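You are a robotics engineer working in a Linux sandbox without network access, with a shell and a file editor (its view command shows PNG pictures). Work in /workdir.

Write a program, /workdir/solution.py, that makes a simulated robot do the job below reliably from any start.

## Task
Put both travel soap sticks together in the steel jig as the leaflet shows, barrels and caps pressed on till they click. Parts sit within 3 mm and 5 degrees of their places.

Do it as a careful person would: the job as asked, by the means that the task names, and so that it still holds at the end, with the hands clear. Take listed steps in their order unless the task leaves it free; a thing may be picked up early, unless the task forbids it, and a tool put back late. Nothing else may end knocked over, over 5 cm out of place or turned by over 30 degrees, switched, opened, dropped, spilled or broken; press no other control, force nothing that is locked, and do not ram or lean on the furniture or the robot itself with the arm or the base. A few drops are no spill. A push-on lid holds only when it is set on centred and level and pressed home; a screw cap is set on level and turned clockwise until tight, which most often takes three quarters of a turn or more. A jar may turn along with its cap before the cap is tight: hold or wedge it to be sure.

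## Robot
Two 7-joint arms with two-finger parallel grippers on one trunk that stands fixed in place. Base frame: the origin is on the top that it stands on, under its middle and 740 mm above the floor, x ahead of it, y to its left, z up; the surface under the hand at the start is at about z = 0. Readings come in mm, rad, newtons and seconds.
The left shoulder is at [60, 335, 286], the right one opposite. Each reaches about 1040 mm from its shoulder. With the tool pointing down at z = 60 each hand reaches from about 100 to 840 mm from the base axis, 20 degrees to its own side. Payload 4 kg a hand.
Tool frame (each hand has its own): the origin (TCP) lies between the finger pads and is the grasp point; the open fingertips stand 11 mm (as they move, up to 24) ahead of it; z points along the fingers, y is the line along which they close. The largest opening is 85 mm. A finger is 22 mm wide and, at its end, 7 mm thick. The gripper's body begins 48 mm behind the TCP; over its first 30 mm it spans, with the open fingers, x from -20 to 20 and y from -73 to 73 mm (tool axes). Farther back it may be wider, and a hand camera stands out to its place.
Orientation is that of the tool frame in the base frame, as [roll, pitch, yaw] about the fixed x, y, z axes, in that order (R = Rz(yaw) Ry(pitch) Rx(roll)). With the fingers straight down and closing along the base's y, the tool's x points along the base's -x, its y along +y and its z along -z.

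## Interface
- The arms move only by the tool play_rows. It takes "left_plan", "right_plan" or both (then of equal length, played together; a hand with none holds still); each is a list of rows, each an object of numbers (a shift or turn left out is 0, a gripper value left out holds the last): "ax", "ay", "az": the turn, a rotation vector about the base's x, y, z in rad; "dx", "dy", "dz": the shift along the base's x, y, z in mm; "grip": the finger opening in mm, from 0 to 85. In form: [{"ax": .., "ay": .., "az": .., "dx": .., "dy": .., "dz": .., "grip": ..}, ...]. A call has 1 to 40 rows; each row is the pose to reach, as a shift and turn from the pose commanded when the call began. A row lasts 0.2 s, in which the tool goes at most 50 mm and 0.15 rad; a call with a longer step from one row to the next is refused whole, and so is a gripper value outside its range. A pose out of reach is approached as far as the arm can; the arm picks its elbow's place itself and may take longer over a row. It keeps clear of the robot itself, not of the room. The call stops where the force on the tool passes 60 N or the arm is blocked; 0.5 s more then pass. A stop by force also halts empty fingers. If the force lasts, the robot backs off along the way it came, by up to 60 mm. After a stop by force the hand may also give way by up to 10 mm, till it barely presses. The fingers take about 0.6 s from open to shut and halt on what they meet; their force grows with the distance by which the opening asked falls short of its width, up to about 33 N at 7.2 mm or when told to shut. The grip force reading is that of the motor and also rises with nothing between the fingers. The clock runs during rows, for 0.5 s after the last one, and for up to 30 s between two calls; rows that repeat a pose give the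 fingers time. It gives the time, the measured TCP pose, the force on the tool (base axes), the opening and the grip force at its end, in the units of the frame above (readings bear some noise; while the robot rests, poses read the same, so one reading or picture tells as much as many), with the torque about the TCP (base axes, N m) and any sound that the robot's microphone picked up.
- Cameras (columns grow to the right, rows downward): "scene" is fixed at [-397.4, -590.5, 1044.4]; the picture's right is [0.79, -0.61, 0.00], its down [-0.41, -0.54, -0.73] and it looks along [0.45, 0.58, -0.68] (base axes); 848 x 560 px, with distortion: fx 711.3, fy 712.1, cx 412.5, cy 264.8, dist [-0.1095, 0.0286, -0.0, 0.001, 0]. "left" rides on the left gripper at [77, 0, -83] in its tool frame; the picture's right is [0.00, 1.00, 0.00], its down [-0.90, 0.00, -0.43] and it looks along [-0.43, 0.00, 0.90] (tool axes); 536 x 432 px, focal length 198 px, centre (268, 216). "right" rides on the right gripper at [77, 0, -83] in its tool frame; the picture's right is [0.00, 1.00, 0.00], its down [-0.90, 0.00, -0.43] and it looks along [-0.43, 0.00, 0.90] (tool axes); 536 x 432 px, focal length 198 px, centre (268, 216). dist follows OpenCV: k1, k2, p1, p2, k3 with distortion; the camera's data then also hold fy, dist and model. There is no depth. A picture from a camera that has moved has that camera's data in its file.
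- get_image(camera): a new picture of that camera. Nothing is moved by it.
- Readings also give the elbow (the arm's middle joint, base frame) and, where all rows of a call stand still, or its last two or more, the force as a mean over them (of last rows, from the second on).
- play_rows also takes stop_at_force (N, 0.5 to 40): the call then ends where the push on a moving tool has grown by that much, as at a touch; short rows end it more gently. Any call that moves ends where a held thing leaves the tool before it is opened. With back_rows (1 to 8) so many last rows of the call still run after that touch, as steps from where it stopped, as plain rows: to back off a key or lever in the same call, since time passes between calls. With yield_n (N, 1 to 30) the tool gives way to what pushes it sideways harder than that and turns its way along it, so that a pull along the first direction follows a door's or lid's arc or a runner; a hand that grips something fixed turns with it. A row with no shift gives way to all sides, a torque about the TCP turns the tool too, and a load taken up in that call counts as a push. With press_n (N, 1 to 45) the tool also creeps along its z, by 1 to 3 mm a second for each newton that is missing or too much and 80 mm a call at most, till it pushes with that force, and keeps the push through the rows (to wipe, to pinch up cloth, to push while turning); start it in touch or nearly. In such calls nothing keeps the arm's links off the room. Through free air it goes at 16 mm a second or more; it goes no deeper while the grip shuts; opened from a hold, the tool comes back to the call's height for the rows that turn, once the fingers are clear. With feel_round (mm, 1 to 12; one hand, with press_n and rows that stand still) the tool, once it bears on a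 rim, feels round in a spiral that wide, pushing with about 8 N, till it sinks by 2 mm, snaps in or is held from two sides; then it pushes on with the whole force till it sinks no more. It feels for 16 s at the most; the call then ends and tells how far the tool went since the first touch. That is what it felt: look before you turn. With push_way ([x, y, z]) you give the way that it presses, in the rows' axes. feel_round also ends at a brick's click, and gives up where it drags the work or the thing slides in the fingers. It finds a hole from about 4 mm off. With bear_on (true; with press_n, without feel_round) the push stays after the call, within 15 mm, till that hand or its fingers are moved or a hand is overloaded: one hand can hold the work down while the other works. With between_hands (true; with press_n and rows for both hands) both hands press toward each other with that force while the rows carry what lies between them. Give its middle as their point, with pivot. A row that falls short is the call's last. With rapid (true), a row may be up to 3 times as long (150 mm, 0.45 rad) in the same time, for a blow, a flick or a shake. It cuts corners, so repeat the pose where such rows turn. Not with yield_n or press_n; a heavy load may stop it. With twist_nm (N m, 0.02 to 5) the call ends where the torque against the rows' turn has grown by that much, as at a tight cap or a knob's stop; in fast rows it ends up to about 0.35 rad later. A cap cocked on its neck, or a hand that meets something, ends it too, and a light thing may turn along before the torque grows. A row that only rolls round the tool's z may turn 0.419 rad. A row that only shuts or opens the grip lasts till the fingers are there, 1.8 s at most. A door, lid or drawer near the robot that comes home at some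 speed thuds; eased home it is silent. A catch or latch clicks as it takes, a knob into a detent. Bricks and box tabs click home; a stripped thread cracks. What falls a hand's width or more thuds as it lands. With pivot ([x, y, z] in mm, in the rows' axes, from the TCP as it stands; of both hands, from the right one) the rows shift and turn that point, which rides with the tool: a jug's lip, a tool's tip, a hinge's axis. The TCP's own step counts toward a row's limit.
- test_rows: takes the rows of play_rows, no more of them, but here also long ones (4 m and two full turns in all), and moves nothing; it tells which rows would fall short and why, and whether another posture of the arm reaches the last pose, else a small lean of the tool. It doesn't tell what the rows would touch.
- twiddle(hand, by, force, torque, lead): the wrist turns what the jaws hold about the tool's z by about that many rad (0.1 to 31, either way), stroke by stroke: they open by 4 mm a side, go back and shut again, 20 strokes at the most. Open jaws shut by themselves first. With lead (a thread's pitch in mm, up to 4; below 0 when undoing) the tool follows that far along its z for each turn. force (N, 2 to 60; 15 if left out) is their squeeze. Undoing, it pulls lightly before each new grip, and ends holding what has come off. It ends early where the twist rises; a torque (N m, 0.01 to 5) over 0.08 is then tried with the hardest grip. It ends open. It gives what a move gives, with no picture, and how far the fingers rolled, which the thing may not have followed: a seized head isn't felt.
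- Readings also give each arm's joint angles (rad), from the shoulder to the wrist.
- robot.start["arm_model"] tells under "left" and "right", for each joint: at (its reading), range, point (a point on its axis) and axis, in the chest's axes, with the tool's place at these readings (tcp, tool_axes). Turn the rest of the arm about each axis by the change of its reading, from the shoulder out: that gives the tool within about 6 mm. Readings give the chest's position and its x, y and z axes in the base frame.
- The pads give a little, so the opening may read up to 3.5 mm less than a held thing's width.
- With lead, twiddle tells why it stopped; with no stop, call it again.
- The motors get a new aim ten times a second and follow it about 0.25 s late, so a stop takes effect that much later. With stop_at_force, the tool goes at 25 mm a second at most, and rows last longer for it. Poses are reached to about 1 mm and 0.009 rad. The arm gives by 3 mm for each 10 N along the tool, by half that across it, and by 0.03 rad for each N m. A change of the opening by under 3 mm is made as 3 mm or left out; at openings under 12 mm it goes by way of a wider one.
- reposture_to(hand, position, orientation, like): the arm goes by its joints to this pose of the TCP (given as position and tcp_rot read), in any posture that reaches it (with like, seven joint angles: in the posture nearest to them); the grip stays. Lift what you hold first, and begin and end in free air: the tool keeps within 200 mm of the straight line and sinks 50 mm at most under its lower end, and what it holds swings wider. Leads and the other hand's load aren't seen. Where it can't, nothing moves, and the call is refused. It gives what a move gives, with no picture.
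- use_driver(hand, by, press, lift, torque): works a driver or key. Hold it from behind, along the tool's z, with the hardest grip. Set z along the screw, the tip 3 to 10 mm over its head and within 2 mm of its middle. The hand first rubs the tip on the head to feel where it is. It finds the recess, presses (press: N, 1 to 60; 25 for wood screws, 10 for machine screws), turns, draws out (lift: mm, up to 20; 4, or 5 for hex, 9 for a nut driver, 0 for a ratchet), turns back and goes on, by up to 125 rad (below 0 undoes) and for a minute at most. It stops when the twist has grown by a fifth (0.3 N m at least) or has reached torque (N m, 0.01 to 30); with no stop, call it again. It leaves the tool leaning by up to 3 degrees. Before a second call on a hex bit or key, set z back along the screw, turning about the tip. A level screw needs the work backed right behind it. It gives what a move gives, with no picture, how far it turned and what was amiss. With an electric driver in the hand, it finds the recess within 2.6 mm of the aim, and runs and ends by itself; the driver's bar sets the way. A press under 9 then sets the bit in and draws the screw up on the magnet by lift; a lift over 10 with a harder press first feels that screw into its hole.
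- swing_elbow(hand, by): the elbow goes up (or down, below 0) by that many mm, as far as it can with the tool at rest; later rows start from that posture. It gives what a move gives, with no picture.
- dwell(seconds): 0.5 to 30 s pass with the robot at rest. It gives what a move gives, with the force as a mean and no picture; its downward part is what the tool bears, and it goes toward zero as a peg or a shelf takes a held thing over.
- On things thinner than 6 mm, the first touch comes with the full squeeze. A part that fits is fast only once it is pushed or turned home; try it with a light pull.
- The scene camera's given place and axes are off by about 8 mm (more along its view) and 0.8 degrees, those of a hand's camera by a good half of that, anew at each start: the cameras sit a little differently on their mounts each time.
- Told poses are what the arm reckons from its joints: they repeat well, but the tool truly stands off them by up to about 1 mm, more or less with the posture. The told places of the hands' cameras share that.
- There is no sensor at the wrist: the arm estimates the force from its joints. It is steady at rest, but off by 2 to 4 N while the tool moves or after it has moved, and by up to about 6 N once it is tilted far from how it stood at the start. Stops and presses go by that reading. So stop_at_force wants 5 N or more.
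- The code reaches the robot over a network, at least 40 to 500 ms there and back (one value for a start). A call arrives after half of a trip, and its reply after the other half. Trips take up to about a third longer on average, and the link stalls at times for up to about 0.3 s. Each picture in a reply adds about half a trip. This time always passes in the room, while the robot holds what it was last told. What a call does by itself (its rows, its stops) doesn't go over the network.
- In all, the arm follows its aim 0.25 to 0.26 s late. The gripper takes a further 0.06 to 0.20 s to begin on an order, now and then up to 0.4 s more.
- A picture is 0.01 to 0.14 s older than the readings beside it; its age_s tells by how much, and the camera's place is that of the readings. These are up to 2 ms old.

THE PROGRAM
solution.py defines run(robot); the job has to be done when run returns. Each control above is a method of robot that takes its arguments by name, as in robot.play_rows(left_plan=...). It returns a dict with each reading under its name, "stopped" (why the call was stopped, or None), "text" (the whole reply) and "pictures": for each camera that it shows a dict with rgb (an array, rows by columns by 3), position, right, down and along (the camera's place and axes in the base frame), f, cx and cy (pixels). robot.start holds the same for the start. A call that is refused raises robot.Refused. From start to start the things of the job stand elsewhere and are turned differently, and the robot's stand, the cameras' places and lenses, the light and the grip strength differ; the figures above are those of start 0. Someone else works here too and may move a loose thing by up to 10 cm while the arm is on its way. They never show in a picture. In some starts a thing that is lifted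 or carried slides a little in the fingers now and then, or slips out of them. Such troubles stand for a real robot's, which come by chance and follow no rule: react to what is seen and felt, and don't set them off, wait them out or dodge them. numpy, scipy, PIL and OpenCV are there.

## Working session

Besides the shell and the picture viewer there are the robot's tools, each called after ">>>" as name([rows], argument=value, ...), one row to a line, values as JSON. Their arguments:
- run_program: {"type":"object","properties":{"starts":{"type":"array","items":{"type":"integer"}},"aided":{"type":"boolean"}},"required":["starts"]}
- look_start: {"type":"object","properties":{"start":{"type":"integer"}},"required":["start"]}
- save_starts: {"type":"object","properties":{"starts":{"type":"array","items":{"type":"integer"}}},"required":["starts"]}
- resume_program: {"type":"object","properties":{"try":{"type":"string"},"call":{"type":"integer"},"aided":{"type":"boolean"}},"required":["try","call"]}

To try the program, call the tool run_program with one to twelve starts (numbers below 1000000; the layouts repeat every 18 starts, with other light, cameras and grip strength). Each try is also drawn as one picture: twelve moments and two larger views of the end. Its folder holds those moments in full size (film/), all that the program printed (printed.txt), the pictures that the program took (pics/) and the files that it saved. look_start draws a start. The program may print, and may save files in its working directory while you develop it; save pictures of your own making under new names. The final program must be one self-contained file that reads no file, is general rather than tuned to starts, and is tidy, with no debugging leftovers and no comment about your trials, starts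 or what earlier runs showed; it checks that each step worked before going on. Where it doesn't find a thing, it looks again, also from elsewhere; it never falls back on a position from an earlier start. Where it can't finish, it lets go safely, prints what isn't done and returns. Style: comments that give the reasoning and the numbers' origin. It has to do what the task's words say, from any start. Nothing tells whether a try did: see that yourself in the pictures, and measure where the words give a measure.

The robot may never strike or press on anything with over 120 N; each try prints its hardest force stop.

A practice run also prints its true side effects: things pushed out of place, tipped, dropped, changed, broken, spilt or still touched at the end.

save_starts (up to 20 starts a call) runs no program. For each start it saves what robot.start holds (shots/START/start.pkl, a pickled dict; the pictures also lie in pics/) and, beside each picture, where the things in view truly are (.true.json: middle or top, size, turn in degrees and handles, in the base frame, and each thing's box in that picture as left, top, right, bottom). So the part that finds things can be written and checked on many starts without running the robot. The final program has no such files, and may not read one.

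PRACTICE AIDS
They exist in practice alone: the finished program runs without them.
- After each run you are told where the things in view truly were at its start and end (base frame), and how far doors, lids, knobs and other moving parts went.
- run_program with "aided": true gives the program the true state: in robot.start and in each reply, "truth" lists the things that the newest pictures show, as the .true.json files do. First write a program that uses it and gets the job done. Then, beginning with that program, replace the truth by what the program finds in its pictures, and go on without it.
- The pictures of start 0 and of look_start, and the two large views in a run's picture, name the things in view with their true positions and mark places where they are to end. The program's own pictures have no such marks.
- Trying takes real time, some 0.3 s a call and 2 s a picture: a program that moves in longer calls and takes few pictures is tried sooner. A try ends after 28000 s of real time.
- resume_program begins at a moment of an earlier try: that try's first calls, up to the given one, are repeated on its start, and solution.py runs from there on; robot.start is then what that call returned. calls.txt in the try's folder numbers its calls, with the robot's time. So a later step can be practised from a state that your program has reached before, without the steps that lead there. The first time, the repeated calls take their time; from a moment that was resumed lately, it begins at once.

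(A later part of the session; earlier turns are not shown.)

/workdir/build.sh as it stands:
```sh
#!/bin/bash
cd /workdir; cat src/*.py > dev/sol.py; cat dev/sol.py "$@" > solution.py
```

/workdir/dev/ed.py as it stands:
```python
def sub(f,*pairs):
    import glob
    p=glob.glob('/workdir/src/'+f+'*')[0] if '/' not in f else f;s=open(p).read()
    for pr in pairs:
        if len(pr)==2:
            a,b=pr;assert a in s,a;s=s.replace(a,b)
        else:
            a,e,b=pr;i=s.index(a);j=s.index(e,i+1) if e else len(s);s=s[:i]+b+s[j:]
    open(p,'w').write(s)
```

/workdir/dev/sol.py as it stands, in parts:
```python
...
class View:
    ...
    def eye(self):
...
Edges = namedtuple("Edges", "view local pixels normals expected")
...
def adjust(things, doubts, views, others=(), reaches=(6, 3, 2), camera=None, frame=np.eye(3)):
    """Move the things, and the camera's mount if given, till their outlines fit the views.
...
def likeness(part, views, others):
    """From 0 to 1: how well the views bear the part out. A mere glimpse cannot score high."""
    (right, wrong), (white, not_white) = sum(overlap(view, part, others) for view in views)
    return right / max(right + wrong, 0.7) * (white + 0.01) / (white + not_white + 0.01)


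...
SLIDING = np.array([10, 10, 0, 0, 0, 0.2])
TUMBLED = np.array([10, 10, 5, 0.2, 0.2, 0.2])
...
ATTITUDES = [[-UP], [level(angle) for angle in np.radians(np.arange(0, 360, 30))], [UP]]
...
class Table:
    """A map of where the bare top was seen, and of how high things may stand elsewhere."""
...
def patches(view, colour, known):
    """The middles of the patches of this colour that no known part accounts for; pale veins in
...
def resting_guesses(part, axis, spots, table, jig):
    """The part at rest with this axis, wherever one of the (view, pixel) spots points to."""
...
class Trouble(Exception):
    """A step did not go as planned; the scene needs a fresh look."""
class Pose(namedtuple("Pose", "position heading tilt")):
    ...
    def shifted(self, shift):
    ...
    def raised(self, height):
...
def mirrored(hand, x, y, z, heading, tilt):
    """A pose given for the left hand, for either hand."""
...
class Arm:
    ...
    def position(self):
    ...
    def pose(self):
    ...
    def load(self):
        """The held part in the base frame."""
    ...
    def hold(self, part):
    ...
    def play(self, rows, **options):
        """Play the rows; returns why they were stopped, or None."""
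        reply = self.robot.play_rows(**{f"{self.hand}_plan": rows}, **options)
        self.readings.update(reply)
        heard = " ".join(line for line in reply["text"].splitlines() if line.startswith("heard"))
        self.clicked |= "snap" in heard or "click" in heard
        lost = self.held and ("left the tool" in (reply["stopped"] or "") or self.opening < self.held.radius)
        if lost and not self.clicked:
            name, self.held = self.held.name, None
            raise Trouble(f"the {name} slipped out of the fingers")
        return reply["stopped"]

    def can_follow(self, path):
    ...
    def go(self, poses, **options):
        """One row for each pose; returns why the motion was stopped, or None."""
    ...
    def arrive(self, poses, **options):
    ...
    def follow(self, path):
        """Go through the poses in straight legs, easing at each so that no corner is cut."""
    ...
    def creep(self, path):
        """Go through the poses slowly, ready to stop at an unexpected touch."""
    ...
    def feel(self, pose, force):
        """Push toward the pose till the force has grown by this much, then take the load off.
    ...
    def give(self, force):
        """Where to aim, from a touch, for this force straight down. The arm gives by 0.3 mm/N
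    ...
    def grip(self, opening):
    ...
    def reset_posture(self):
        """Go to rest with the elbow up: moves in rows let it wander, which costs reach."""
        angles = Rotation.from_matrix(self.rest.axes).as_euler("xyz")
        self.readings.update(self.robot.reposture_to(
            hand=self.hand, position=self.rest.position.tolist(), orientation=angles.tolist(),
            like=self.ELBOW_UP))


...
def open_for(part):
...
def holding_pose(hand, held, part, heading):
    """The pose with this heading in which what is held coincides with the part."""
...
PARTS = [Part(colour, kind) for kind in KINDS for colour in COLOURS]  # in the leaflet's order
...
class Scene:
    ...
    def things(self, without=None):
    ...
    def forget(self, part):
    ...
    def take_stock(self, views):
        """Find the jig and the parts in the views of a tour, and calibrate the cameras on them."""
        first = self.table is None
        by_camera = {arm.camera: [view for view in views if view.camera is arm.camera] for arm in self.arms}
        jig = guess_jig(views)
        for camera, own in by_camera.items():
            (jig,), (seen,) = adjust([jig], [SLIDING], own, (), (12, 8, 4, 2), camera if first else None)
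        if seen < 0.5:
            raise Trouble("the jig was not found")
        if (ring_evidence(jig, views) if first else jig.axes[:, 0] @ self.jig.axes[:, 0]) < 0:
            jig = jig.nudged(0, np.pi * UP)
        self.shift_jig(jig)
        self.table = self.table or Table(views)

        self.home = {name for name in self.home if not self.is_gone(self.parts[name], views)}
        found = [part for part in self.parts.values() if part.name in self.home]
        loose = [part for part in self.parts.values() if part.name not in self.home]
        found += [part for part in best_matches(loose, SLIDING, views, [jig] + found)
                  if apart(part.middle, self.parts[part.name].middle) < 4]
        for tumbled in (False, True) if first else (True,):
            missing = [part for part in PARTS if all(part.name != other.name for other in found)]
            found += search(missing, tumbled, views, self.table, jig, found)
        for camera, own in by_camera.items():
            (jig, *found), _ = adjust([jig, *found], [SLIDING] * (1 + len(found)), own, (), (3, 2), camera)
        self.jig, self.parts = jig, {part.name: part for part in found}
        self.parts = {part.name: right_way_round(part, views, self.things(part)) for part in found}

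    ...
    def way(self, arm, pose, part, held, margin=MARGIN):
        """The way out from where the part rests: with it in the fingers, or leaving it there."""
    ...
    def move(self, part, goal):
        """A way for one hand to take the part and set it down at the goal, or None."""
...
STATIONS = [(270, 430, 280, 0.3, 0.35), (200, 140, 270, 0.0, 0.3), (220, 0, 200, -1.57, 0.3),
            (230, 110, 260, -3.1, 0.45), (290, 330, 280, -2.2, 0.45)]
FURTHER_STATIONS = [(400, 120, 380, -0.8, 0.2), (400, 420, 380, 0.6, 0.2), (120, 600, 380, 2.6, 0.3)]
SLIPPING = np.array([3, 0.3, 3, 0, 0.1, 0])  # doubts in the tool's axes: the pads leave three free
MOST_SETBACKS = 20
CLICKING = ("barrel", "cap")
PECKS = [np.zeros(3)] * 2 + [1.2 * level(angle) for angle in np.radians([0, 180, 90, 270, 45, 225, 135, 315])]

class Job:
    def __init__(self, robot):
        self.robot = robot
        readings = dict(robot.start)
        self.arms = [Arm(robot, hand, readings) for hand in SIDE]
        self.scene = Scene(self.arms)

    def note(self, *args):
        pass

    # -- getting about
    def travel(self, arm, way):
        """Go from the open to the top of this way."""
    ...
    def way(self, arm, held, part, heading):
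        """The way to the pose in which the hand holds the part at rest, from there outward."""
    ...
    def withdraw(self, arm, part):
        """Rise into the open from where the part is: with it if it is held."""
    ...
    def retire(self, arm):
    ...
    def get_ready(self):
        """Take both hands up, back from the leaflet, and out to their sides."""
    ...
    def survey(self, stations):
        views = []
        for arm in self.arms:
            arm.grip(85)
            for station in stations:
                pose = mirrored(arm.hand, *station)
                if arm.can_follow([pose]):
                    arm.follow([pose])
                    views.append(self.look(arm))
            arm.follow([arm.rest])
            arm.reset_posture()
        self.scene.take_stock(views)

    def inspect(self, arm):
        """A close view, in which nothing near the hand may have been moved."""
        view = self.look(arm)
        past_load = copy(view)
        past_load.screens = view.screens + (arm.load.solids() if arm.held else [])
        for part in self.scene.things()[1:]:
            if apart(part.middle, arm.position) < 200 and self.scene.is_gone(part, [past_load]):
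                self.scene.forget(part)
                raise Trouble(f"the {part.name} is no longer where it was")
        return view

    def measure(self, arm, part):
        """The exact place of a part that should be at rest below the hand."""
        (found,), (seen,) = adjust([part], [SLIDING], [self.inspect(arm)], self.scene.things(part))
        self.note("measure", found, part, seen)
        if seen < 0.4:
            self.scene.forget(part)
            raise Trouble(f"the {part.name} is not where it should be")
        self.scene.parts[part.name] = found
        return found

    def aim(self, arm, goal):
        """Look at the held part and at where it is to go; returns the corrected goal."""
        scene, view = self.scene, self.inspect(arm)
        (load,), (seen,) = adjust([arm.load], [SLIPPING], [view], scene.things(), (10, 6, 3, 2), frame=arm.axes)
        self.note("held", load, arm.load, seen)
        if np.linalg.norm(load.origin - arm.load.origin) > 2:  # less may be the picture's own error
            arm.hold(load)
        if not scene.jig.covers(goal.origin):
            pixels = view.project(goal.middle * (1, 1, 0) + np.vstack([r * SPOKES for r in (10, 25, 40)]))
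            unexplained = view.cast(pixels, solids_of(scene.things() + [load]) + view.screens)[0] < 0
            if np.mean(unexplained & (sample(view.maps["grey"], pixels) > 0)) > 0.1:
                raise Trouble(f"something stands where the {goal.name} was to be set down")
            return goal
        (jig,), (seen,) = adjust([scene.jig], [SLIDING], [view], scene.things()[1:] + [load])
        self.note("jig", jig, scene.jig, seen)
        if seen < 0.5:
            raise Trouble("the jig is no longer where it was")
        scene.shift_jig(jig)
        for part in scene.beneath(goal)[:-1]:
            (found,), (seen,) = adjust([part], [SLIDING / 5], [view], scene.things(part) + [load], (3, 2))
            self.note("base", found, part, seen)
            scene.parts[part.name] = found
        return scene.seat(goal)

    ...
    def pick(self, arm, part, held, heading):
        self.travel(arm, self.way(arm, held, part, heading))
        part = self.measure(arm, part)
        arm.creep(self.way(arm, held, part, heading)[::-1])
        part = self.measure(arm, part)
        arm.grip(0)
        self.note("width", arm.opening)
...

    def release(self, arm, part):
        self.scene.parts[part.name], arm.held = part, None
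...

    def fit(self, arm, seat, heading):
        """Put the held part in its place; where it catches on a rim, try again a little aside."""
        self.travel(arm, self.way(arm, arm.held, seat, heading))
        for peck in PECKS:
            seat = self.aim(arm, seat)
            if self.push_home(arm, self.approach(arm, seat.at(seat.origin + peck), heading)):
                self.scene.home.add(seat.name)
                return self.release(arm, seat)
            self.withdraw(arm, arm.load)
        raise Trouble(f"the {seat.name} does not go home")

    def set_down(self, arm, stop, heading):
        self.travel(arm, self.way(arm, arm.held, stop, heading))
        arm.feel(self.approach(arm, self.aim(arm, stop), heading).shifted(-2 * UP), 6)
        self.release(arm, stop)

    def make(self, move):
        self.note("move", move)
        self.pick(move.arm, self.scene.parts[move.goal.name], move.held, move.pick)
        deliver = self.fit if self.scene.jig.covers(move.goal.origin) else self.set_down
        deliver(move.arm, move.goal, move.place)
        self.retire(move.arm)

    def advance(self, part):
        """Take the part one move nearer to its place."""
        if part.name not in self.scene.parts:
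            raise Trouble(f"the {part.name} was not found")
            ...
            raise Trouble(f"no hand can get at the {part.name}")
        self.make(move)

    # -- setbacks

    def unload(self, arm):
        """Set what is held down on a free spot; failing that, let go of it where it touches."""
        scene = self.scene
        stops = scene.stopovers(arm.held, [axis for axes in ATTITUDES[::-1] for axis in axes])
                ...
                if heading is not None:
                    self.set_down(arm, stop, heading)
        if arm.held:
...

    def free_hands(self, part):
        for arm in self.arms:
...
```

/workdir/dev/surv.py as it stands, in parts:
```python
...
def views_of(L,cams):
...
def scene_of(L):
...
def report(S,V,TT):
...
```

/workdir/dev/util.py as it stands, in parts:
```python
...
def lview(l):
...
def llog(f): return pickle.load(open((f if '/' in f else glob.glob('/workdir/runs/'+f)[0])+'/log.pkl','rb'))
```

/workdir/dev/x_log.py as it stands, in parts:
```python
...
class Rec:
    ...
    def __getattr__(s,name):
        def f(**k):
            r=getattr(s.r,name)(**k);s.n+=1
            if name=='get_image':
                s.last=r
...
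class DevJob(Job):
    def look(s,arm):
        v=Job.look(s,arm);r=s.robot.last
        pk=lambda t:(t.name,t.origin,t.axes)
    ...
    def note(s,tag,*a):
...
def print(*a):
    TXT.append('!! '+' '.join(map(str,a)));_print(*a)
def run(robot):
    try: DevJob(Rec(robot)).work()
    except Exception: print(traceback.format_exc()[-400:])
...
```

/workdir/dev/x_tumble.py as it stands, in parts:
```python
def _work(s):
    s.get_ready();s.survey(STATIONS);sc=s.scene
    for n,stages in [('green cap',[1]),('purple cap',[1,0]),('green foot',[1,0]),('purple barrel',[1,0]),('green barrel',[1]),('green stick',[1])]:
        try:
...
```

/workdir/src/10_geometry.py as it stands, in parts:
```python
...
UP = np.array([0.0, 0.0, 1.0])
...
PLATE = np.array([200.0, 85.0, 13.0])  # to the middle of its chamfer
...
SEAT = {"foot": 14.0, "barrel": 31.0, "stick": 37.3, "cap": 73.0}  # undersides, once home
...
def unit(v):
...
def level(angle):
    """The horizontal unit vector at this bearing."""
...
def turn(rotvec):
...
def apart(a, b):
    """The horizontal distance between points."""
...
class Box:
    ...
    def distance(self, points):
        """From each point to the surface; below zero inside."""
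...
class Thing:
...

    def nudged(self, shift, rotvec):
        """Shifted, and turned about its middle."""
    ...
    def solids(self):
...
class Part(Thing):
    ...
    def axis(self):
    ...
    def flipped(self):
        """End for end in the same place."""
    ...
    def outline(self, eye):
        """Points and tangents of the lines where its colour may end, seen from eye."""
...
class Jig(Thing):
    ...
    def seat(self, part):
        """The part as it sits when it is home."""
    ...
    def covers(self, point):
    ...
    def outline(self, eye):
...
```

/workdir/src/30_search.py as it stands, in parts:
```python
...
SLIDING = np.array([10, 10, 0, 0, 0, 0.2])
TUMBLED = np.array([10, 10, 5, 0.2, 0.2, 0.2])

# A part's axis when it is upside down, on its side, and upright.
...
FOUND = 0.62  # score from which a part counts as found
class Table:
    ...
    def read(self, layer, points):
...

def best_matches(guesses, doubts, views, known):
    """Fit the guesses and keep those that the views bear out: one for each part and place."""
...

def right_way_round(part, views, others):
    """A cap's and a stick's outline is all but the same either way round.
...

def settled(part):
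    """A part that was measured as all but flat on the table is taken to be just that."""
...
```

View /workdir/v.png

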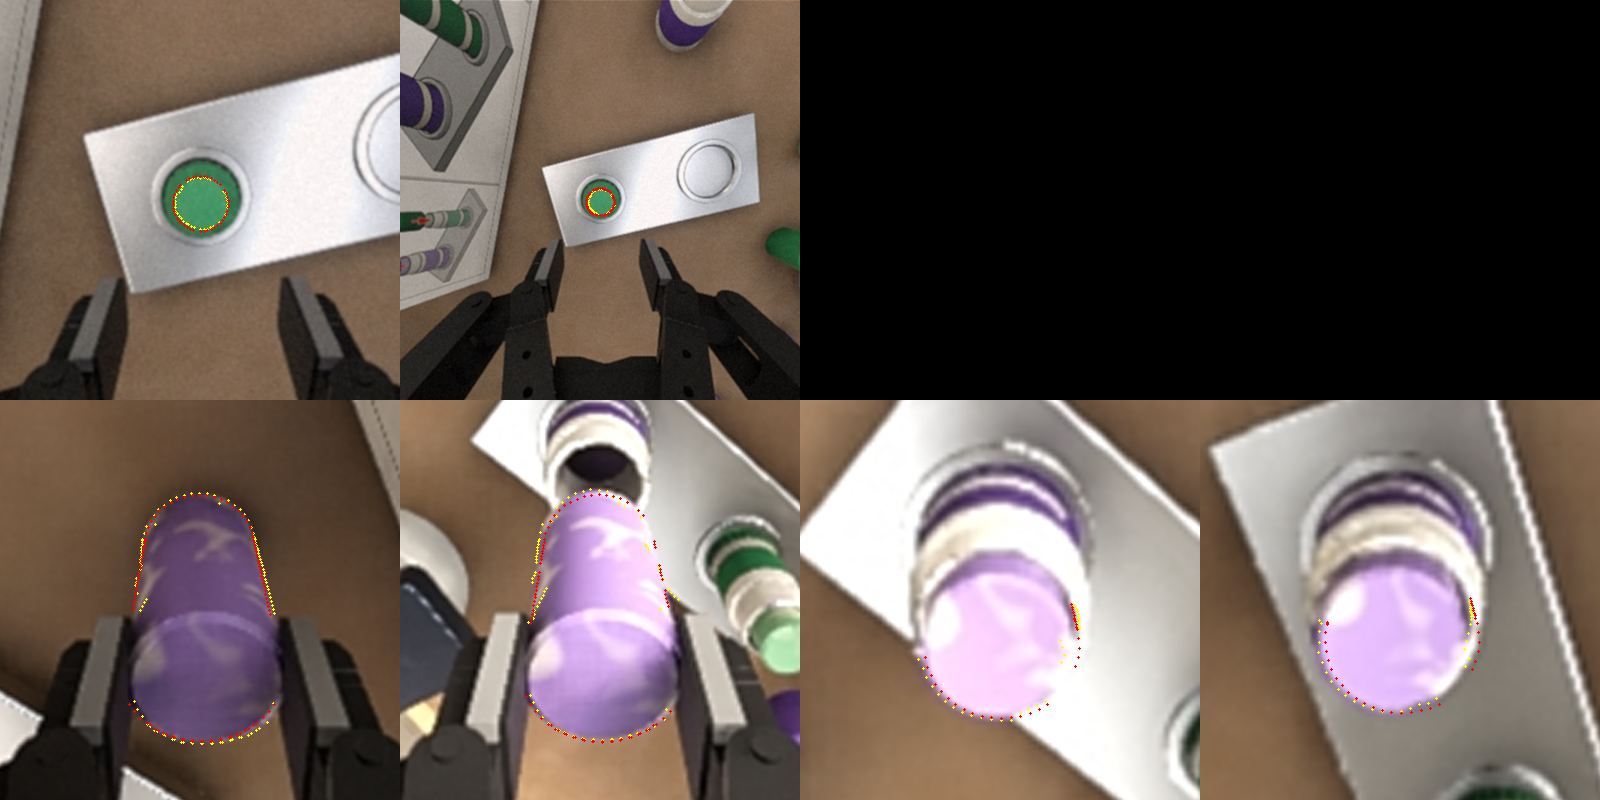

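```bash
cd /workdir && cat > /tmp/e.py <<'EOF'
import sys;sys.path.insert(0,'dev')
from ed import sub
sub('20',
('''    found = ((depth.min(1)''','''def colour_edges''','''    expected = ((depth.min(1) > np.linalg.norm(points - view.eye, axis=1))
                & (unit(view.eye - points) @ part.axis > 0.4))
    found = expected & (np.abs(offset) < reach) & (jump.max(1) > 0.15 * brightness.mean(1))
    local, pixels = (points - part.origin) @ part.axes, pixels + offset[:, None] * normals
    return Edges(view, local[found], pixels[found], normals[found], expected.sum())


'''))
EOF
python3 /tmp/e.py; ./build.sh dev/x_log.py
cat > dev/held.py <<'EOF'
from util import *
for f in sys.argv[1:]:
    L=llog(f);last=None;out=[]
    for i,l in enumerate(L):
        if l['load'] is None: last=None;continue
        if last: continue
        last=1
        v=lview(l);T=v.truth.get(v.load.name)
        if not T or T.get('tilt',0)>30: continue
        F=turn(v.arm.pose.heading*UP)
        (ld,),(se,)=adjust([v.load],[np.array([3,.5,5,0,.1,0])],[v],list(v.things.values()),(6,3,2),frame=F)
        (lz,),(sz,)=adjust([v.load],[np.array([0,.5,5,0,0,0])],[v],list(v.things.values()),(6,3,2),frame=F)
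        d=(lz.origin-v.load.origin)@F
        out.append('%s%s %.1f %.1f %.2f/%.2f'%(ld.name[0],ld.kind[0],d[1],d[2],sz,se))
    print(f[5:],' | '.join(out))
EOF
cat > dev/t.py <<'EOF'
from surv import *
def rate(part,V,S,known):
    jig=S.jig;spots=[(v,p) for v in V for p in patches(v,part.colour,known)];o=[]
    for axes in ATTITUDES+[None]:
        if axes: own=sorted([g for a in axes for g in resting_guesses(part,a,spots,S.table,jig) if all(apart(g.middle,k.middle)>20 for k in known)],key=lambda g:-likeness(g,V,[jig]+known))[:3]
        else: own=[jig.seat(part)]
        r=[]
        for D in (SLIDING,TUMBLED):
            b=[]
            for g in own:
                (p,),(s,)=adjust([g],[D],V,[jig]+known);l=likeness(p,V,[jig]+known);b.append(((2*l+s)/3,l,s,likeness(g,V,[jig]+known)))
            r.append('%.2f(%.2f %.2f g%.2f)'%max(b,default=(0,0,0,0)))
        o.append(' '.join(r))
    return o
for f,a,b,n in [('014_start5',12,22,'green foot'),('014_start5',47,63,'green foot'),('014_start1',17,27,'purple foot'),('014_start3',15,25,'green foot'),('014_start3',30,46,'green foot'),('014_start2',40,50,'purple stick')]:
    L=llog(f);S,V,TT=scene_of(L[:10]);S.table=Table(V);V=[lview(l) for l in L[a:b]];th=lview(L[b]).things;S.jig=th.pop('jig');th.pop(n,0)
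    print(f,n,[v.truth[n].get('tilt') for v in V if n in v.truth][:1]);print('   '+'\n   '.join(rate(Part(*n.split()),V,S,list(th.values()))))
EOF
export OMP_NUM_THREADS=1 OPENBLAS_NUM_THREADS=1; python3 dev/held.py runs/014* > /tmp/a.txt & python3 dev/t.py; wait; cat /tmp/a.txt
```

```text
014_start5 green foot [0]
   0.82(0.90 0.66 g0.88) 0.95(0.93 0.98 g0.88)
   0.75(0.84 0.58 g0.82) 0.89(0.90 0.88 g0.82)
   0.91(0.91 0.89 g0.79) 0.92(0.93 0.92 g0.79)
   0.04(0.00 0.13 g0.00) 0.07(0.00 0.21 g0.00)
014_start5 green foot [180]
   0.91(0.89 0.96 g0.89) 0.91(0.89 0.97 g0.89)
   0.79(0.80 0.77 g0.80) 0.85(0.86 0.84 g0.78)
   0.62(0.76 0.33 g0.67) 0.82(0.89 0.68 g0.78)
   0.04(0.00 0.11 g0.00) 0.05(0.00 0.14 g0.00)
014_start1 purple foot [0]
   0.68(0.82 0.41 g0.83) 0.93(0.93 0.91 g0.71)
   0.51(0.66 0.20 g0.66) 0.72(0.81 0.55 g0.65)
   0.90(0.93 0.85 g0.88) 0.90(0.93 0.86 g0.84)
   0.03(0.00 0.10 g0.00) 0.04(0.00 0.13 g0.00)
014_start3 green foot [0]
   0.74(0.90 0.41 g0.91) 0.96(0.99 0.89 g0.86)
   0.70(0.91 0.29 g0.90) 0.92(0.99 0.79 g0.91)
   0.89(0.99 0.69 g0.98) 0.90(0.99 0.70 g0.94)
   0.85(0.98 0.58 g0.97) 0.89(0.99 0.70 g0.97)
014_start3 green foot [90]
   0.80(0.70 1.00 g0.19) 0.80(0.87 0.67 g0.84)
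   0.83(0.87 0.74 g0.84) 0.83(0.88 0.74 g0.84)
   0.60(0.72 0.36 g0.71) 0.77(0.87 0.56 g0.64)
   0.03(0.00 0.10 g0.00) 0.06(0.00 0.19 g0.00)
014_start2 purple stick [0]
   0.58(0.69 0.35 g0.36) 0.68(0.78 0.46 g0.36)
   0.18(0.19 0.15 g0.20) 0.13(0.16 0.06 g0.22)
   0.58(0.69 0.35 g0.36) 0.68(0.78 0.46 g0.36)
   0.72(0.81 0.55 g0.79) 0.71(0.81 0.52 g0.79)
014_start1 gf 0.1 -1.2 0.68/0.67 | pf -0.2 0.3 0.65/0.62 | gb -1.8 0.0 0.98/0.96 | pb -0.2 -0.8 0.89/0.82 | gs 0.0 -0.2 0.93/0.91 | ps -0.6 -0.2 0.83/0.85 | gc -0.4 0.1 0.84/0.88 | pc -0.8 1.0 0.94/0.88
014_start16 gf -0.0 -0.6 0.62/0.81 | pf 0.3 -0.3 0.76/0.74 | gb 0.3 -0.4 0.87/0.97 | pb 0.1 0.9 0.72/0.80 | gs 0.1 -0.2 0.99/0.99 | gs -0.9 -1.8 0.91/0.94 | ps 0.0 0.3 0.80/0.80 | gc -1.6 -0.2 0.87/0.93 | pc -0.2 0.3 0.96/0.90
014_start2 gf -0.3 0.4 0.84/0.83 | pf -0.0 -0.2 0.87/0.94 | gb 0.3 -0.6 0.83/0.92 | pb 0.2 0.3 0.81/0.81 | gs -0.3 -0.2 0.81/0.82 | ps 0.1 -0.4 0.44/0.61 | ps 0.8 -0.1 0.39/0.56 | gc -0.1 0.5 0.89/0.91 | pc 0.0 -0.2 0.96/0.93
014_start3 gf -0.0 -0.8 0.74/0.83 | gf -0.7 6.8 0.32/0.75 | gf 0.1 0.9 0.75/0.76 | pf 0.1 0.3 0.68/0.77 | gb 0.3 -0.0 0.75/0.88 | pb 0.1 -0.8 0.90/0.77 | gs 0.2 0.0 0.97/0.95 | ps -0.1 -0.6 0.77/0.78 | gc -0.2 0.0 0.98/0.98 | pc -0.3 0.5 0.94/0.84
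014_start4 gf 0.2 -0.1 0.85/0.85 | pf -0.1 -0.2 0.76/0.79 | gb 0.1 0.2 0.87/0.83 | pb 0.1 0.6 0.91/0.89 | gs -0.4 0.5 0.86/0.86 | ps 0.4 -0.4 0.74/0.72 | gc -0.4 -0.1 0.85/0.85 | pc -0.1 0.4 0.94/0.89
014_start5 gf -0.0 -0.4 0.77/0.77 | gf -0.1 -0.2 0.80/0.68 | pf -0.6 -0.1 0.62/0.75 | gb -0.0 -0.8 0.76/0.60
```

```bash
cd /workdir && cat > /tmp/e.py <<'EOF'
import sys;sys.path.insert(0,'dev')
from ed import sub
sub('10',('''    def nudged(self, shift, rotvec):''','''    def nudged(self, shift, rotvec=np.zeros(3)):'''))
sub('20',
('''    return right / max(right + wrong, 0.7) * (white + 0.01) / (white + not_white + 0.01)
''','''    return right / max(right + wrong, 0.07 * len(views)) * (white + 0.01) / (white + not_white + 0.01)


Match = namedtuple("Match", "score part")


def match(guess, doubts, views, others, handicap=0.0, frame=np.eye(3)):
    """The guess fitted to the views, and scored by area and outline. Unlikelier guesses, and
    those with more freedom to fit, get a handicap."""
    (part,), (seen,) = adjust([guess], [doubts], views, others, frame=frame)
    return Match((2 * likeness(part, views, others) + seen) / 3 - handicap, part)


def ranked(matches):
    return sorted(matches, key=lambda entry: -entry.score)
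'''))
sub('30',
('''TUMBLED = np.array([10, 10, 5, 0.2, 0.2, 0.2])
''','''STACKED = np.array([2, 2, 5, 0, 0, 0])
TUMBLED = np.array([10, 10, 5, 0.2, 0.2, 0.2])
'''),
('''def best_matches(''','''def right_way_round''','''def collide(part, other):
    """Whether two parts would be in each other; the parts of one case do nest."""
    if part.colour == other.colour and apart(part.middle, other.middle) < 4 and part.origin[2] > PLATE[2] - 3:
        return abs(part.origin[2] - other.origin[2]) < abs(SEAT[part.kind] - SEAT[other.kind]) - 5
    return min(solid.distance(part.middle) for solid in other.solids()) < 6


def best_matches(matches, known):
    """The parts that the views bear out: one for each name and place."""
    found = []
    for score, part in ranked(matches):
        if score > FOUND and not any(other.name == part.name or collide(part, other) for other in known + found):
            found.append(part)
    return found


def search(parts, tumbled, views, table, jig, known):
    """Those of the parts that stand somewhere or, if they may have tumbled, rest in any way."""
    spots = {colour: [(view, pixel) for view in views for pixel in patches(view, colour, known)]
             for colour in {part.colour for part in parts}}
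    others, matches = [jig] + known, []
    for part in parts:
        own = []
        for axes in ATTITUDES if tumbled else ATTITUDES[-1:]:
            guesses = ranked(Match(likeness(guess, views, others), guess) for axis in axes
                             for guess in resting_guesses(part, axis, spots[part.colour], table, jig))
            own += [match(guess, SLIDING, views, others, 0.02 * (guess.axis[2] < 1))
                    for score, guess in guesses[:3 + len(axes) // 3] if score > 0.2]
        if tumbled:
            # A part may also have dropped onto its stack, or lean on something.
            own += [match(jig.seat(part).nudged(proud * UP), STACKED, views, others) for proud in (0, 8, 18)]
            own += [match(fitted, TUMBLED, views, others, 0.1) for _, fitted in ranked(own)[:3]]
        matches += own
    return best_matches(matches, known)


'''),
('''def settled(part):''',None,''))
sub('60',
('''        found += [part for part in best_matches(loose, SLIDING, views, [jig] + found)
                  if apart(part.middle, self.parts[part.name].middle) < 4]
''','''        matches = [match(part, SLIDING, views, self.things(part)) for part in loose]
        found += [part for part in best_matches(matches, found)
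                  if apart(part.middle, self.parts[part.name].middle) < 4]
'''))
sub('70',
('''SLIPPING = np''','''MOST_SETBACKS''','''# Doubts for a held part, along the heading, along the closing line and upward.
SINKING = np.array([0, 0.5, 5, 0, 0, 0])
SWIVELLING = np.array([3, 0.5, 5, 0, 0.1, 0])
'''),
('''PECKS = ''','''

class Job''','''PECKS = [np.zeros(3)] + [radius * level(angle) for radius, first in ((1.3, 0), (2.5, 45), (3, 0))
                         for angle in np.radians(first + np.array([0, 180, 90, 270]))]
'''),
('''    def measure(self''','''        if not scene.jig.covers(goal.origin):''','''    def measure(self, arm, part, either_way=False):
        """The exact place of a part that should be at rest below the hand."""
        views, others = [self.inspect(arm)], self.scene.things(part)
        score, found = match(part, SLIDING, views, others)
        self.note("measure", found, part, score)
        if either_way:
            self.note("flipped", *match(part.flipped(), SLIDING, views, others, 0.05)[::-1][:1], part, match(part.flipped(), SLIDING, views, others, 0.05).score)
            score, found = ranked([Match(score, found), match(part.flipped(), SLIDING, views, others, 0.05)])[0]
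            found = right_way_round(found, views, others)
        if score < 0.55:
            self.scene.forget(part)
            raise Trouble(f"the {part.name} is not where it should be")
        self.scene.parts[part.name] = found
        if found.axis @ part.axis < 0:
            raise Trouble(f"the {part.name} is the other way round")
        return found

    def reckon_load(self, arm, view):
        """Allow for how the held part has slid in the fingers.

        One view tells distance badly. So a slide is taken to be straight down or up, as weight
        and pushing make it, unless the part then fits the picture far worse."""
        load, frame = arm.load, turn(arm.pose.heading * UP)
        guesses = [(load.nudged(rise * UP), SINKING, 0.003 * abs(rise)) for rise in (0, 7, -7, -14)]
        guesses += [(load.nudged(0, angle * frame[:, 1]), SWIVELLING, 0.12) for angle in (0, -0.3, 0.3)]
        score, found = ranked(match(guess, doubts, [view], self.scene.things(), handicap, frame)
                              for guess, doubts, handicap in guesses)[0]
        self.note("held", found, load, score)
        if np.linalg.norm(found.origin - load.origin) > 2:  # less may be the picture's own error
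            arm.hold(found)

    def aim(self, arm, goal):
        """Look at the held part and at where it is to go; returns the corrected goal."""
        scene, view = self.scene, self.inspect(arm)
        self.reckon_load(arm, view)
        load = arm.load
'''),
('''        part = self.measure(arm, part)
        arm.creep(''','''        part = self.measure(arm, part, either_way=True)
        arm.creep('''),
('''        self.scene.forget(part)
        self.withdraw(arm, part)

    def approach''','''    def release''','''        self.scene.forget(part)

    def bring(self, arm, goal, heading):
        """Carry the held part to just above the goal; returns the goal as seen from close by."""
        self.travel(arm, self.way(arm, arm.held, goal, heading))
        goal = self.aim(arm, goal)
        try:
            arm.creep(self.way(arm, arm.held, goal, heading)[:0:-1])
        except Trouble:
            # A part that has sunk in the fingers since the look merely arrives early.
            if not arm.held or apart(arm.load.middle, goal.middle) > 3:
                raise
        return goal

    def push_home(self, arm, seat, heading):
        """Lower the held part onto its seat; tells if it went home."""
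        home, clicks = holding_pose(arm.hand, arm.held, seat, heading), seat.kind in CLICKING
        if not arm.clicked:
            arm.go([home.raised(arm.position[2])] * 3, stop_at_force=10)
            self.note("aligned", arm.position - home.position)
            arm.feel(home.shifted((-8 if clicks else -3) * UP), 12)  # enough to slide it down a chamfer
        if not arm.clicked:
            self.reckon_load(arm, self.look(arm))
        proud = arm.load.origin[2] - seat.origin[2]
        self.note("felt", arm.clicked, proud, arm.position - home.position)
        # The bead is met about 3 mm above the seat, and push fits want up to 24 N.
        for force in (28, 40):
            if clicks and proud < 9 and not arm.clicked:
                arm.feel(arm.pose.shifted(arm.give(force) - max(proud, 3) * UP), min(force + 2, 40))
                self.note("pressed", arm.clicked, arm.read("contact_force"), arm.position - home.position)
        return arm.clicked if clicks else proud < 3  # half the ring's depth

'''),
('''    def fit(self''','''    def advance''','''    def fit(self, arm, seat, heading):
        """Put the held part in its place; where it catches on a rim, try again a little aside."""
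        for peck in PECKS:
            if self.push_home(arm, seat.nudged(peck), heading):
                self.scene.home.add(seat.name)
                return self.release(arm, seat)
            arm.arrive([arm.pose.shifted(4 * UP)])  # too little to draw a foot that clings out of its ring
        raise Trouble(f"the {seat.name} does not go home")

    def set_down(self, arm, stop, heading):
        arm.feel(holding_pose(arm.hand, arm.held, stop, heading).shifted(-5 * UP), 6)
        self.release(arm, stop)

    def make(self, move):
        self.note("move", move)
        arm, goal = move.arm, move.goal
        deliver = self.fit if self.scene.jig.covers(goal.origin) else self.set_down
        self.pick(arm, self.scene.parts[goal.name], move.held, move.pick)
        if np.linalg.norm(arm.load.origin - goal.origin) < 6 and arm.load.axis @ goal.axis > np.cos(0.1):
            deliver(arm, goal, move.pick)  # it has dropped into its place, and may cling to what is below
        else:
            self.withdraw(arm, arm.load)
            deliver(arm, self.bring(arm, goal, move.place), move.place)
        self.retire(arm)

'''),
('''                    self.set_down(arm, stop, heading)''','''                    self.set_down(arm, self.bring(arm, stop, heading), heading)'''))
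EOF
python3 /tmp/e.py; tail -5 src/30_search.py; ./build.sh dev/x_log.py
cat > dev/t.py <<'EOF'
from surv import *
for f,a,b,n in [('014_start5',12,22,'green foot'),('014_start5',47,63,'green foot'),('014_start1',17,27,'purple foot'),('014_start3',15,25,'green foot'),('014_start3',30,46,'green foot'),('014_start2',40,50,'purple stick'),('013_start0',73,83,'green foot')]:
    L=llog(f);S,V,TT=scene_of(L[:10]);S.table=Table(V)
    for arm in S.arms: l=[l for l in L[a:b] if l['cam']==arm.hand][0];arm.camera.mount=l['mount'].copy()
    V,TT=views_of(L[a:b],{a.hand:a.camera for a in S.arms});th=lview(L[a]).things;S.jig=th.pop('jig');th.pop(n,0);S.parts=th;S.home={k for k,p in th.items() if p.origin[2]>10 and p.axis[2]>.9}
    if f[:3]=='013': S.parts={}
    t0=time.time();S.take_stock(V);print(f,n,round(time.time()-t0),TT[n].get('tilt'),report(S,V,TT),S.parts[n].origin,flush=True)
EOF
cat > dev/flip.py <<'EOF'
from util import *
import re
for f in sys.argv[1:]:
    L=llog(f);N=open(f+'/notes.txt').read().split('\n');out=[]
    for a,b in zip(N,N[1:]):
        m=re.match(r'\[\d+/(\d+)\]  measure (\w+ \w+)',b)
        if 'MOVE' in a and m:
            v=lview(L[int(m[1])]);p=v.things[m[2]];o=[t for t in v.things.values() if t is not p]
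            s=match(p,SLIDING,[v],o);g=match(p.flipped(),SLIDING,[v],o)
            out.append('%s%s %.2f/%.2f%s%s'%(p.name[0],p.kind[0],s.score,g.score,' RW' if right_way_round(s.part,[v],o).axis@p.axis<0 else '',' (%.0f,%s)'%(p.axis[2],v.truth[p.name].get('tilt')) if p.axis[2]<.9 or v.truth[p.name].get('tilt') else ''))
    print(f[5:],' | '.join(out))
EOF
export OMP_NUM_THREADS=1 OPENBLAS_NUM_THREADS=1; python3 dev/flip.py runs/014* runs/013* > /tmp/a.txt & python3 dev/t.py; wait; cat /tmp/a.txt
```

```text
    """The part standing or lying on the table with its middle over this spot."""
    middle = np.array([*spot[:2], part.height / 2 if axis[2] else part.radius])
    return part.at(middle - axis * part.height / 2, axes_along(axis))


014_start5 green foot 11 0 jig 0.6 0.1 | gf 1.2 0.90/0.88 | pf 0.4 0.92/0.87 | gb 0.3 0.74/0.95 | pb 1.0 0.76/0.95 | gs 1.0 0.90/0.96 | ps 0.5 0.85/0.84 | gc 0.5 0.90/0.96 | pc 0.9 0.94/0.98 [ 20.87 223.24   0.  ]
014_start5 green foot 19 180 jig 0.9 0.0 | gf 1.2 0.89/0.96 z-1.0 | pf 0.6 0.92/0.86 | gb 0.6 0.74/0.93 | pb 1.4 0.74/0.95 | gs 1.5 0.89/0.92 | ps 0.6 0.85/0.85 | gc 0.5 0.89/0.97 | pc 1.2 0.93/0.97 [179.91 250.25  23.3 ]
014_start1 purple foot 8 0 jig 1.5 0.2 | gf 1.6 0.96/0.57 | pf 0.6 0.93/0.83 | gb 0.4 0.76/0.82 | pb 0.6 0.69/0.71 | gs 0.5 0.92/0.94 | ps 1.5 0.83/0.75 | gc 0.3 0.90/0.96 | pc 0.6 0.92/0.95 [341.74 -44.51   0.  ]
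014_start3 green foot 12 0 jig 1.9 -0.7 | gf 1.2 0.99/0.68 | pf 1.7 0.91/0.86 | gb 2.4 0.66/0.70 | pb 1.6 0.72/0.70 | gs 0.8 0.93/0.95 | ps 2.7 0.84/0.81 | gc 1.1 0.90/0.93 | pc 0.8 0.91/0.92 [290.94 -13.81  12.75]
014_start3 green foot 20 90 jig 1.5 -0.7 | gf 1.2 0.87/0.79 z0.0 | pf 1.0 0.91/0.92 | gb 1.8 0.68/0.73 | pb 1.4 0.76/0.76 | gs 0.7 0.93/0.99 | ps 1.9 0.86/0.88 | gc 0.7 0.91/0.97 | pc 0.4 0.92/0.96 [215.2  151.85  17.3 ]
014_start2 purple stick 11 0 jig 0.6 -0.2 | gf 0.7 0.83/1.00 | pf 1.7 0.68/1.00 | gb 0.1 0.72/0.92 | pb 0.9 0.71/0.93 | gs 0.9 0.93/0.66 | ps 1.1 0.80/0.53 | gc 2.2 0.88/0.80 | pc 0.5 0.90/0.93 [153.47  16.04  36.97]
013_start0 green foot 68 180 jig 0.6 0.0 | gf 0.1 0.88/0.94 z-1.0 | pf 1.8 0.93/0.91 | gb 0.6 0.83/0.99 z0.0 | pb 0.2 0.83/0.92 | gs 0.5 0.92/0.95 | ps 0.6 0.89/0.92 | gc 2.2 0.91/1.00 | pc 1.2 0.90/0.74 z-1.0 [ 160.   -200.15   23.3 ]
014_start1 gf 0.91/0.86 | pf 0.89/0.87 | pf 0.89/0.93 (-1,0) | pf 0.93/0.87 | gb 0.88/0.24 | pb 0.89/0.44 | gs 0.98/0.98 | ps 0.89/0.89 | gc 0.97/0.98 | pc 0.97/0.98
014_start16 gf 0.95/0.85 | pf 0.93/0.84 | gb 0.93/0.48 | pb 0.89/0.54 | gs 0.96/0.96 | gs 0.98/0.98 | ps 0.90/0.90 | gc 0.97/0.98 | pc 0.96/0.98
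014_start2 gf 0.93/0.86 | pf 0.94/0.92 | gb 0.88/0.66 | pb 0.89/0.66 | gs 0.96/0.96 | ps 0.90/0.90 | ps 0.78/0.78 | gc 0.96/0.98 | pc 0.97/0.98
014_start3 gf 0.89/0.84 | gf 0.88/0.96 (-0,0) | gf 0.88/0.92 (0,90) | gf 0.91/0.91 | pf 0.93/0.92 | gb 0.90/0.78 | pb 0.89/0.51 | gs 0.97/0.97 | ps 0.90/0.90 | gc 0.98/0.96 | pc 0.98/1.00
014_start4 gf 0.92/0.87 | pf 0.94/0.88 | gb 0.92/0.54 | pb 0.96/0.56 | gs 0.97/0.97 | ps 0.84/0.84 | gc 0.97/0.99 | pc 0.97/0.99
014_start5 gf 0.96/0.84 | gf 0.86/0.92 (-1,0) | gf 0.84/0.97 (0,90) | gf 0.77/0.96 (1,180) | gf 0.95/0.78 (-1,180) | gf 0.97/0.98 (0,90) | gf 0.93/0.86 | pf 0.95/0.85 | gb 0.90/0.66
013_start0 gc 0.94/0.96 | pc 0.97/0.97 | pc 0.94/0.94 (0,90) | gf 0.89/0.85 | gf 0.97/0.83 (0,90) | pb 0.92/0.22 | gb 0.85/0.67 | gs 0.98/0.98
```

```bash
cd /workdir && cat > dev/flip.py <<'EOF'
from util import *
import re
for f in sys.argv[1:]:
    L=llog(f);N=open(f+'/notes.txt').read().split('\n');out=[]
    for a,b in zip(N[1:],N):
        m=re.match(r'\[\d+/(\d+)\]  measure (\w+ \w+)',b)
        if 'width' in a and m and 'stick' not in b and 'barrel' not in b:
            v=lview(L[int(m[1])]);p=v.things[m[2]];o=[t for t in v.things.values() if t is not p]
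            s=match(p,SLIDING,[v],o);g=match(p.flipped(),SLIDING,[v],o)
            out.append('%s%s %.2f/%.2f%s%s'%(p.name[0],p.kind[0],s.score,g.score,' RW' if right_way_round(s.part,[v],o).axis@p.axis<0 else '',' (%.0f,%s)'%(p.axis[2],v.truth[p.name].get('tilt')) if p.axis[2]<.9 or v.truth[p.name].get('tilt') else ''))
    print(f[5:],' | '.join(out))
EOF
export OMP_NUM_THREADS=1 OPENBLAS_NUM_THREADS=1; python3 dev/flip.py runs/014* runs/013*
```

```text
014_start1 gf 0.90/0.71 | pf 0.91/0.72 | gc 0.98/0.87 | pc 0.98/0.94
014_start16 gf 0.88/0.72 | pf 0.92/0.75 | gc 0.98/0.88 | pc 1.00/0.87
014_start2 gf 0.92/0.77 | pf 0.94/0.81 | gc 0.97/0.86 | pc 0.96/0.88
014_start3 gf 0.88/0.75 | gf 0.86/0.86 (-0,0) | gf 0.93/0.95 (0,90) | gf 0.88/0.80 | pf 0.84/0.82 | gc 0.99/0.94 | pc 0.98/0.94
014_start4 gf 0.94/0.74 | pf 0.91/0.77 | gc 0.98/0.92 | pc 0.98/0.95
014_start5 gf 0.81/0.88 (-1,0) | gf 0.86/0.95 (0,90) | gf 0.70/0.98 (1,180) | gf 0.96/0.70 (-1,180) | gf 0.91/0.94 (0,90) | gf 0.95/0.79 | pf 0.90/0.73
013_start0 pc 0.99/0.95 | pc 0.95/0.92 (0,90) | gf 0.88/0.78 | gf 0.98/0.86 (0,90)
```

```bash
cd /workdir && cat > /tmp/e.py <<'EOF'
import sys;sys.path.insert(0,'dev')
from ed import sub
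sub('70',
('''        part = self.measure(arm, part, either_way=True)
        arm.creep(self.way(arm, held, part, heading)[::-1])
        part = self.measure(arm, part)
''','''        part = self.measure(arm, part)
        arm.creep(self.way(arm, held, part, heading)[::-1])
        part = self.measure(arm, part, either_way=True)
'''),
('''            self.note("flipped"''','''            score, found = ranked''',''),
('''            for station in stations:''','''        self.scene.take_stock''','''            for station in stations:
                pose = mirrored(arm.hand, *station)
                if arm.can_follow([pose]):
                    with suppress(Trouble):
                        arm.follow([pose])
                        views.append(self.look(arm))
            with suppress(Trouble):
                arm.follow([arm.rest])
            arm.reset_posture()
'''),
('''        self.make(move)

''','''        try:
            self.make(move)
        except Trouble:
            self.free_hand(move.arm, part)
            raise

'''),
('''    def free_hands(''',None,'''    def free_hand(self, arm, part):
        if arm.held:
            self.unload(arm)
        arm.grip(open_for(part))
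        with suppress(Trouble):
            self.withdraw(arm, self.scene.parts.get(part.name, part))
        self.retire(arm)

    def to_do(self):
        return [part for part in PARTS if part.name not in self.scene.home]

    def work(self):
        self.get_ready()
        for _ in range(MOST_SURVEYS):
            try:
                self.survey(STATIONS + FURTHER_STATIONS * (self.scene.setbacks > 1))
                for part in self.to_do():
                    while part.name not in self.scene.home:
                        self.advance(part)
                    self.scene.setbacks = 0
            except Trouble as trouble:
                print(f"Setback: {trouble}.")
                self.scene.setbacks += 1
            if not self.to_do() or self.scene.setbacks > MOST_SETBACKS:
                break


def run(robot):
    job = Job(robot)
    job.work()
    left_over = ", ".join(part.name for part in job.to_do())
    print(f"Not done: these parts are not fitted: {left_over}." if left_over
          else "Both soap sticks are put together; barrels and caps clicked home.")
'''),
('MOST_SETBACKS = 20\n','MOST_SETBACKS = 6  # with any one part\nMOST_SURVEYS = 25\n'))
sub('40',
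('''        self.readings.update(self.robot.reposture_to(
            hand=self.hand, position=self.rest.position.tolist(), orientation=angles.tolist(),
            like=self.ELBOW_UP))
''','''        with suppress(self.robot.Refused):
            self.readings.update(self.robot.reposture_to(
                hand=self.hand, position=self.rest.position.tolist(), orientation=angles.tolist(),
                like=self.ELBOW_UP))
'''),
('''        reply = self.robot.play_rows(**{f"{self.hand}_plan": rows}, **options)
''','''        try:
            reply = self.robot.play_rows(**{f"{self.hand}_plan": rows}, **options)
        except self.robot.Refused as refusal:
            return str(refusal)
'''))
sub('dev/x_log.py',('''def run(robot):
    try: DevJob(Rec(robot)).work()''','''_run=run;_Job=Job;Job=DevJob
def run(robot):
    try: _run(Rec(robot))'''),('v=Job.look','v=_Job.look'),
('''            r=getattr(s.r,name)(**k);s.n+=1
''','''            try: r=getattr(s.r,name)(**k);s.n+=1
            except s.Refused as e: TXT.append('  #%d REFUSED %s %s'%(s.n,name,str(e)[:150]));raise
'''))
EOF
python3 /tmp/e.py; ./build.sh dev/x_log.py; python3 -c "import solution"
```

```text
(no output)
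```

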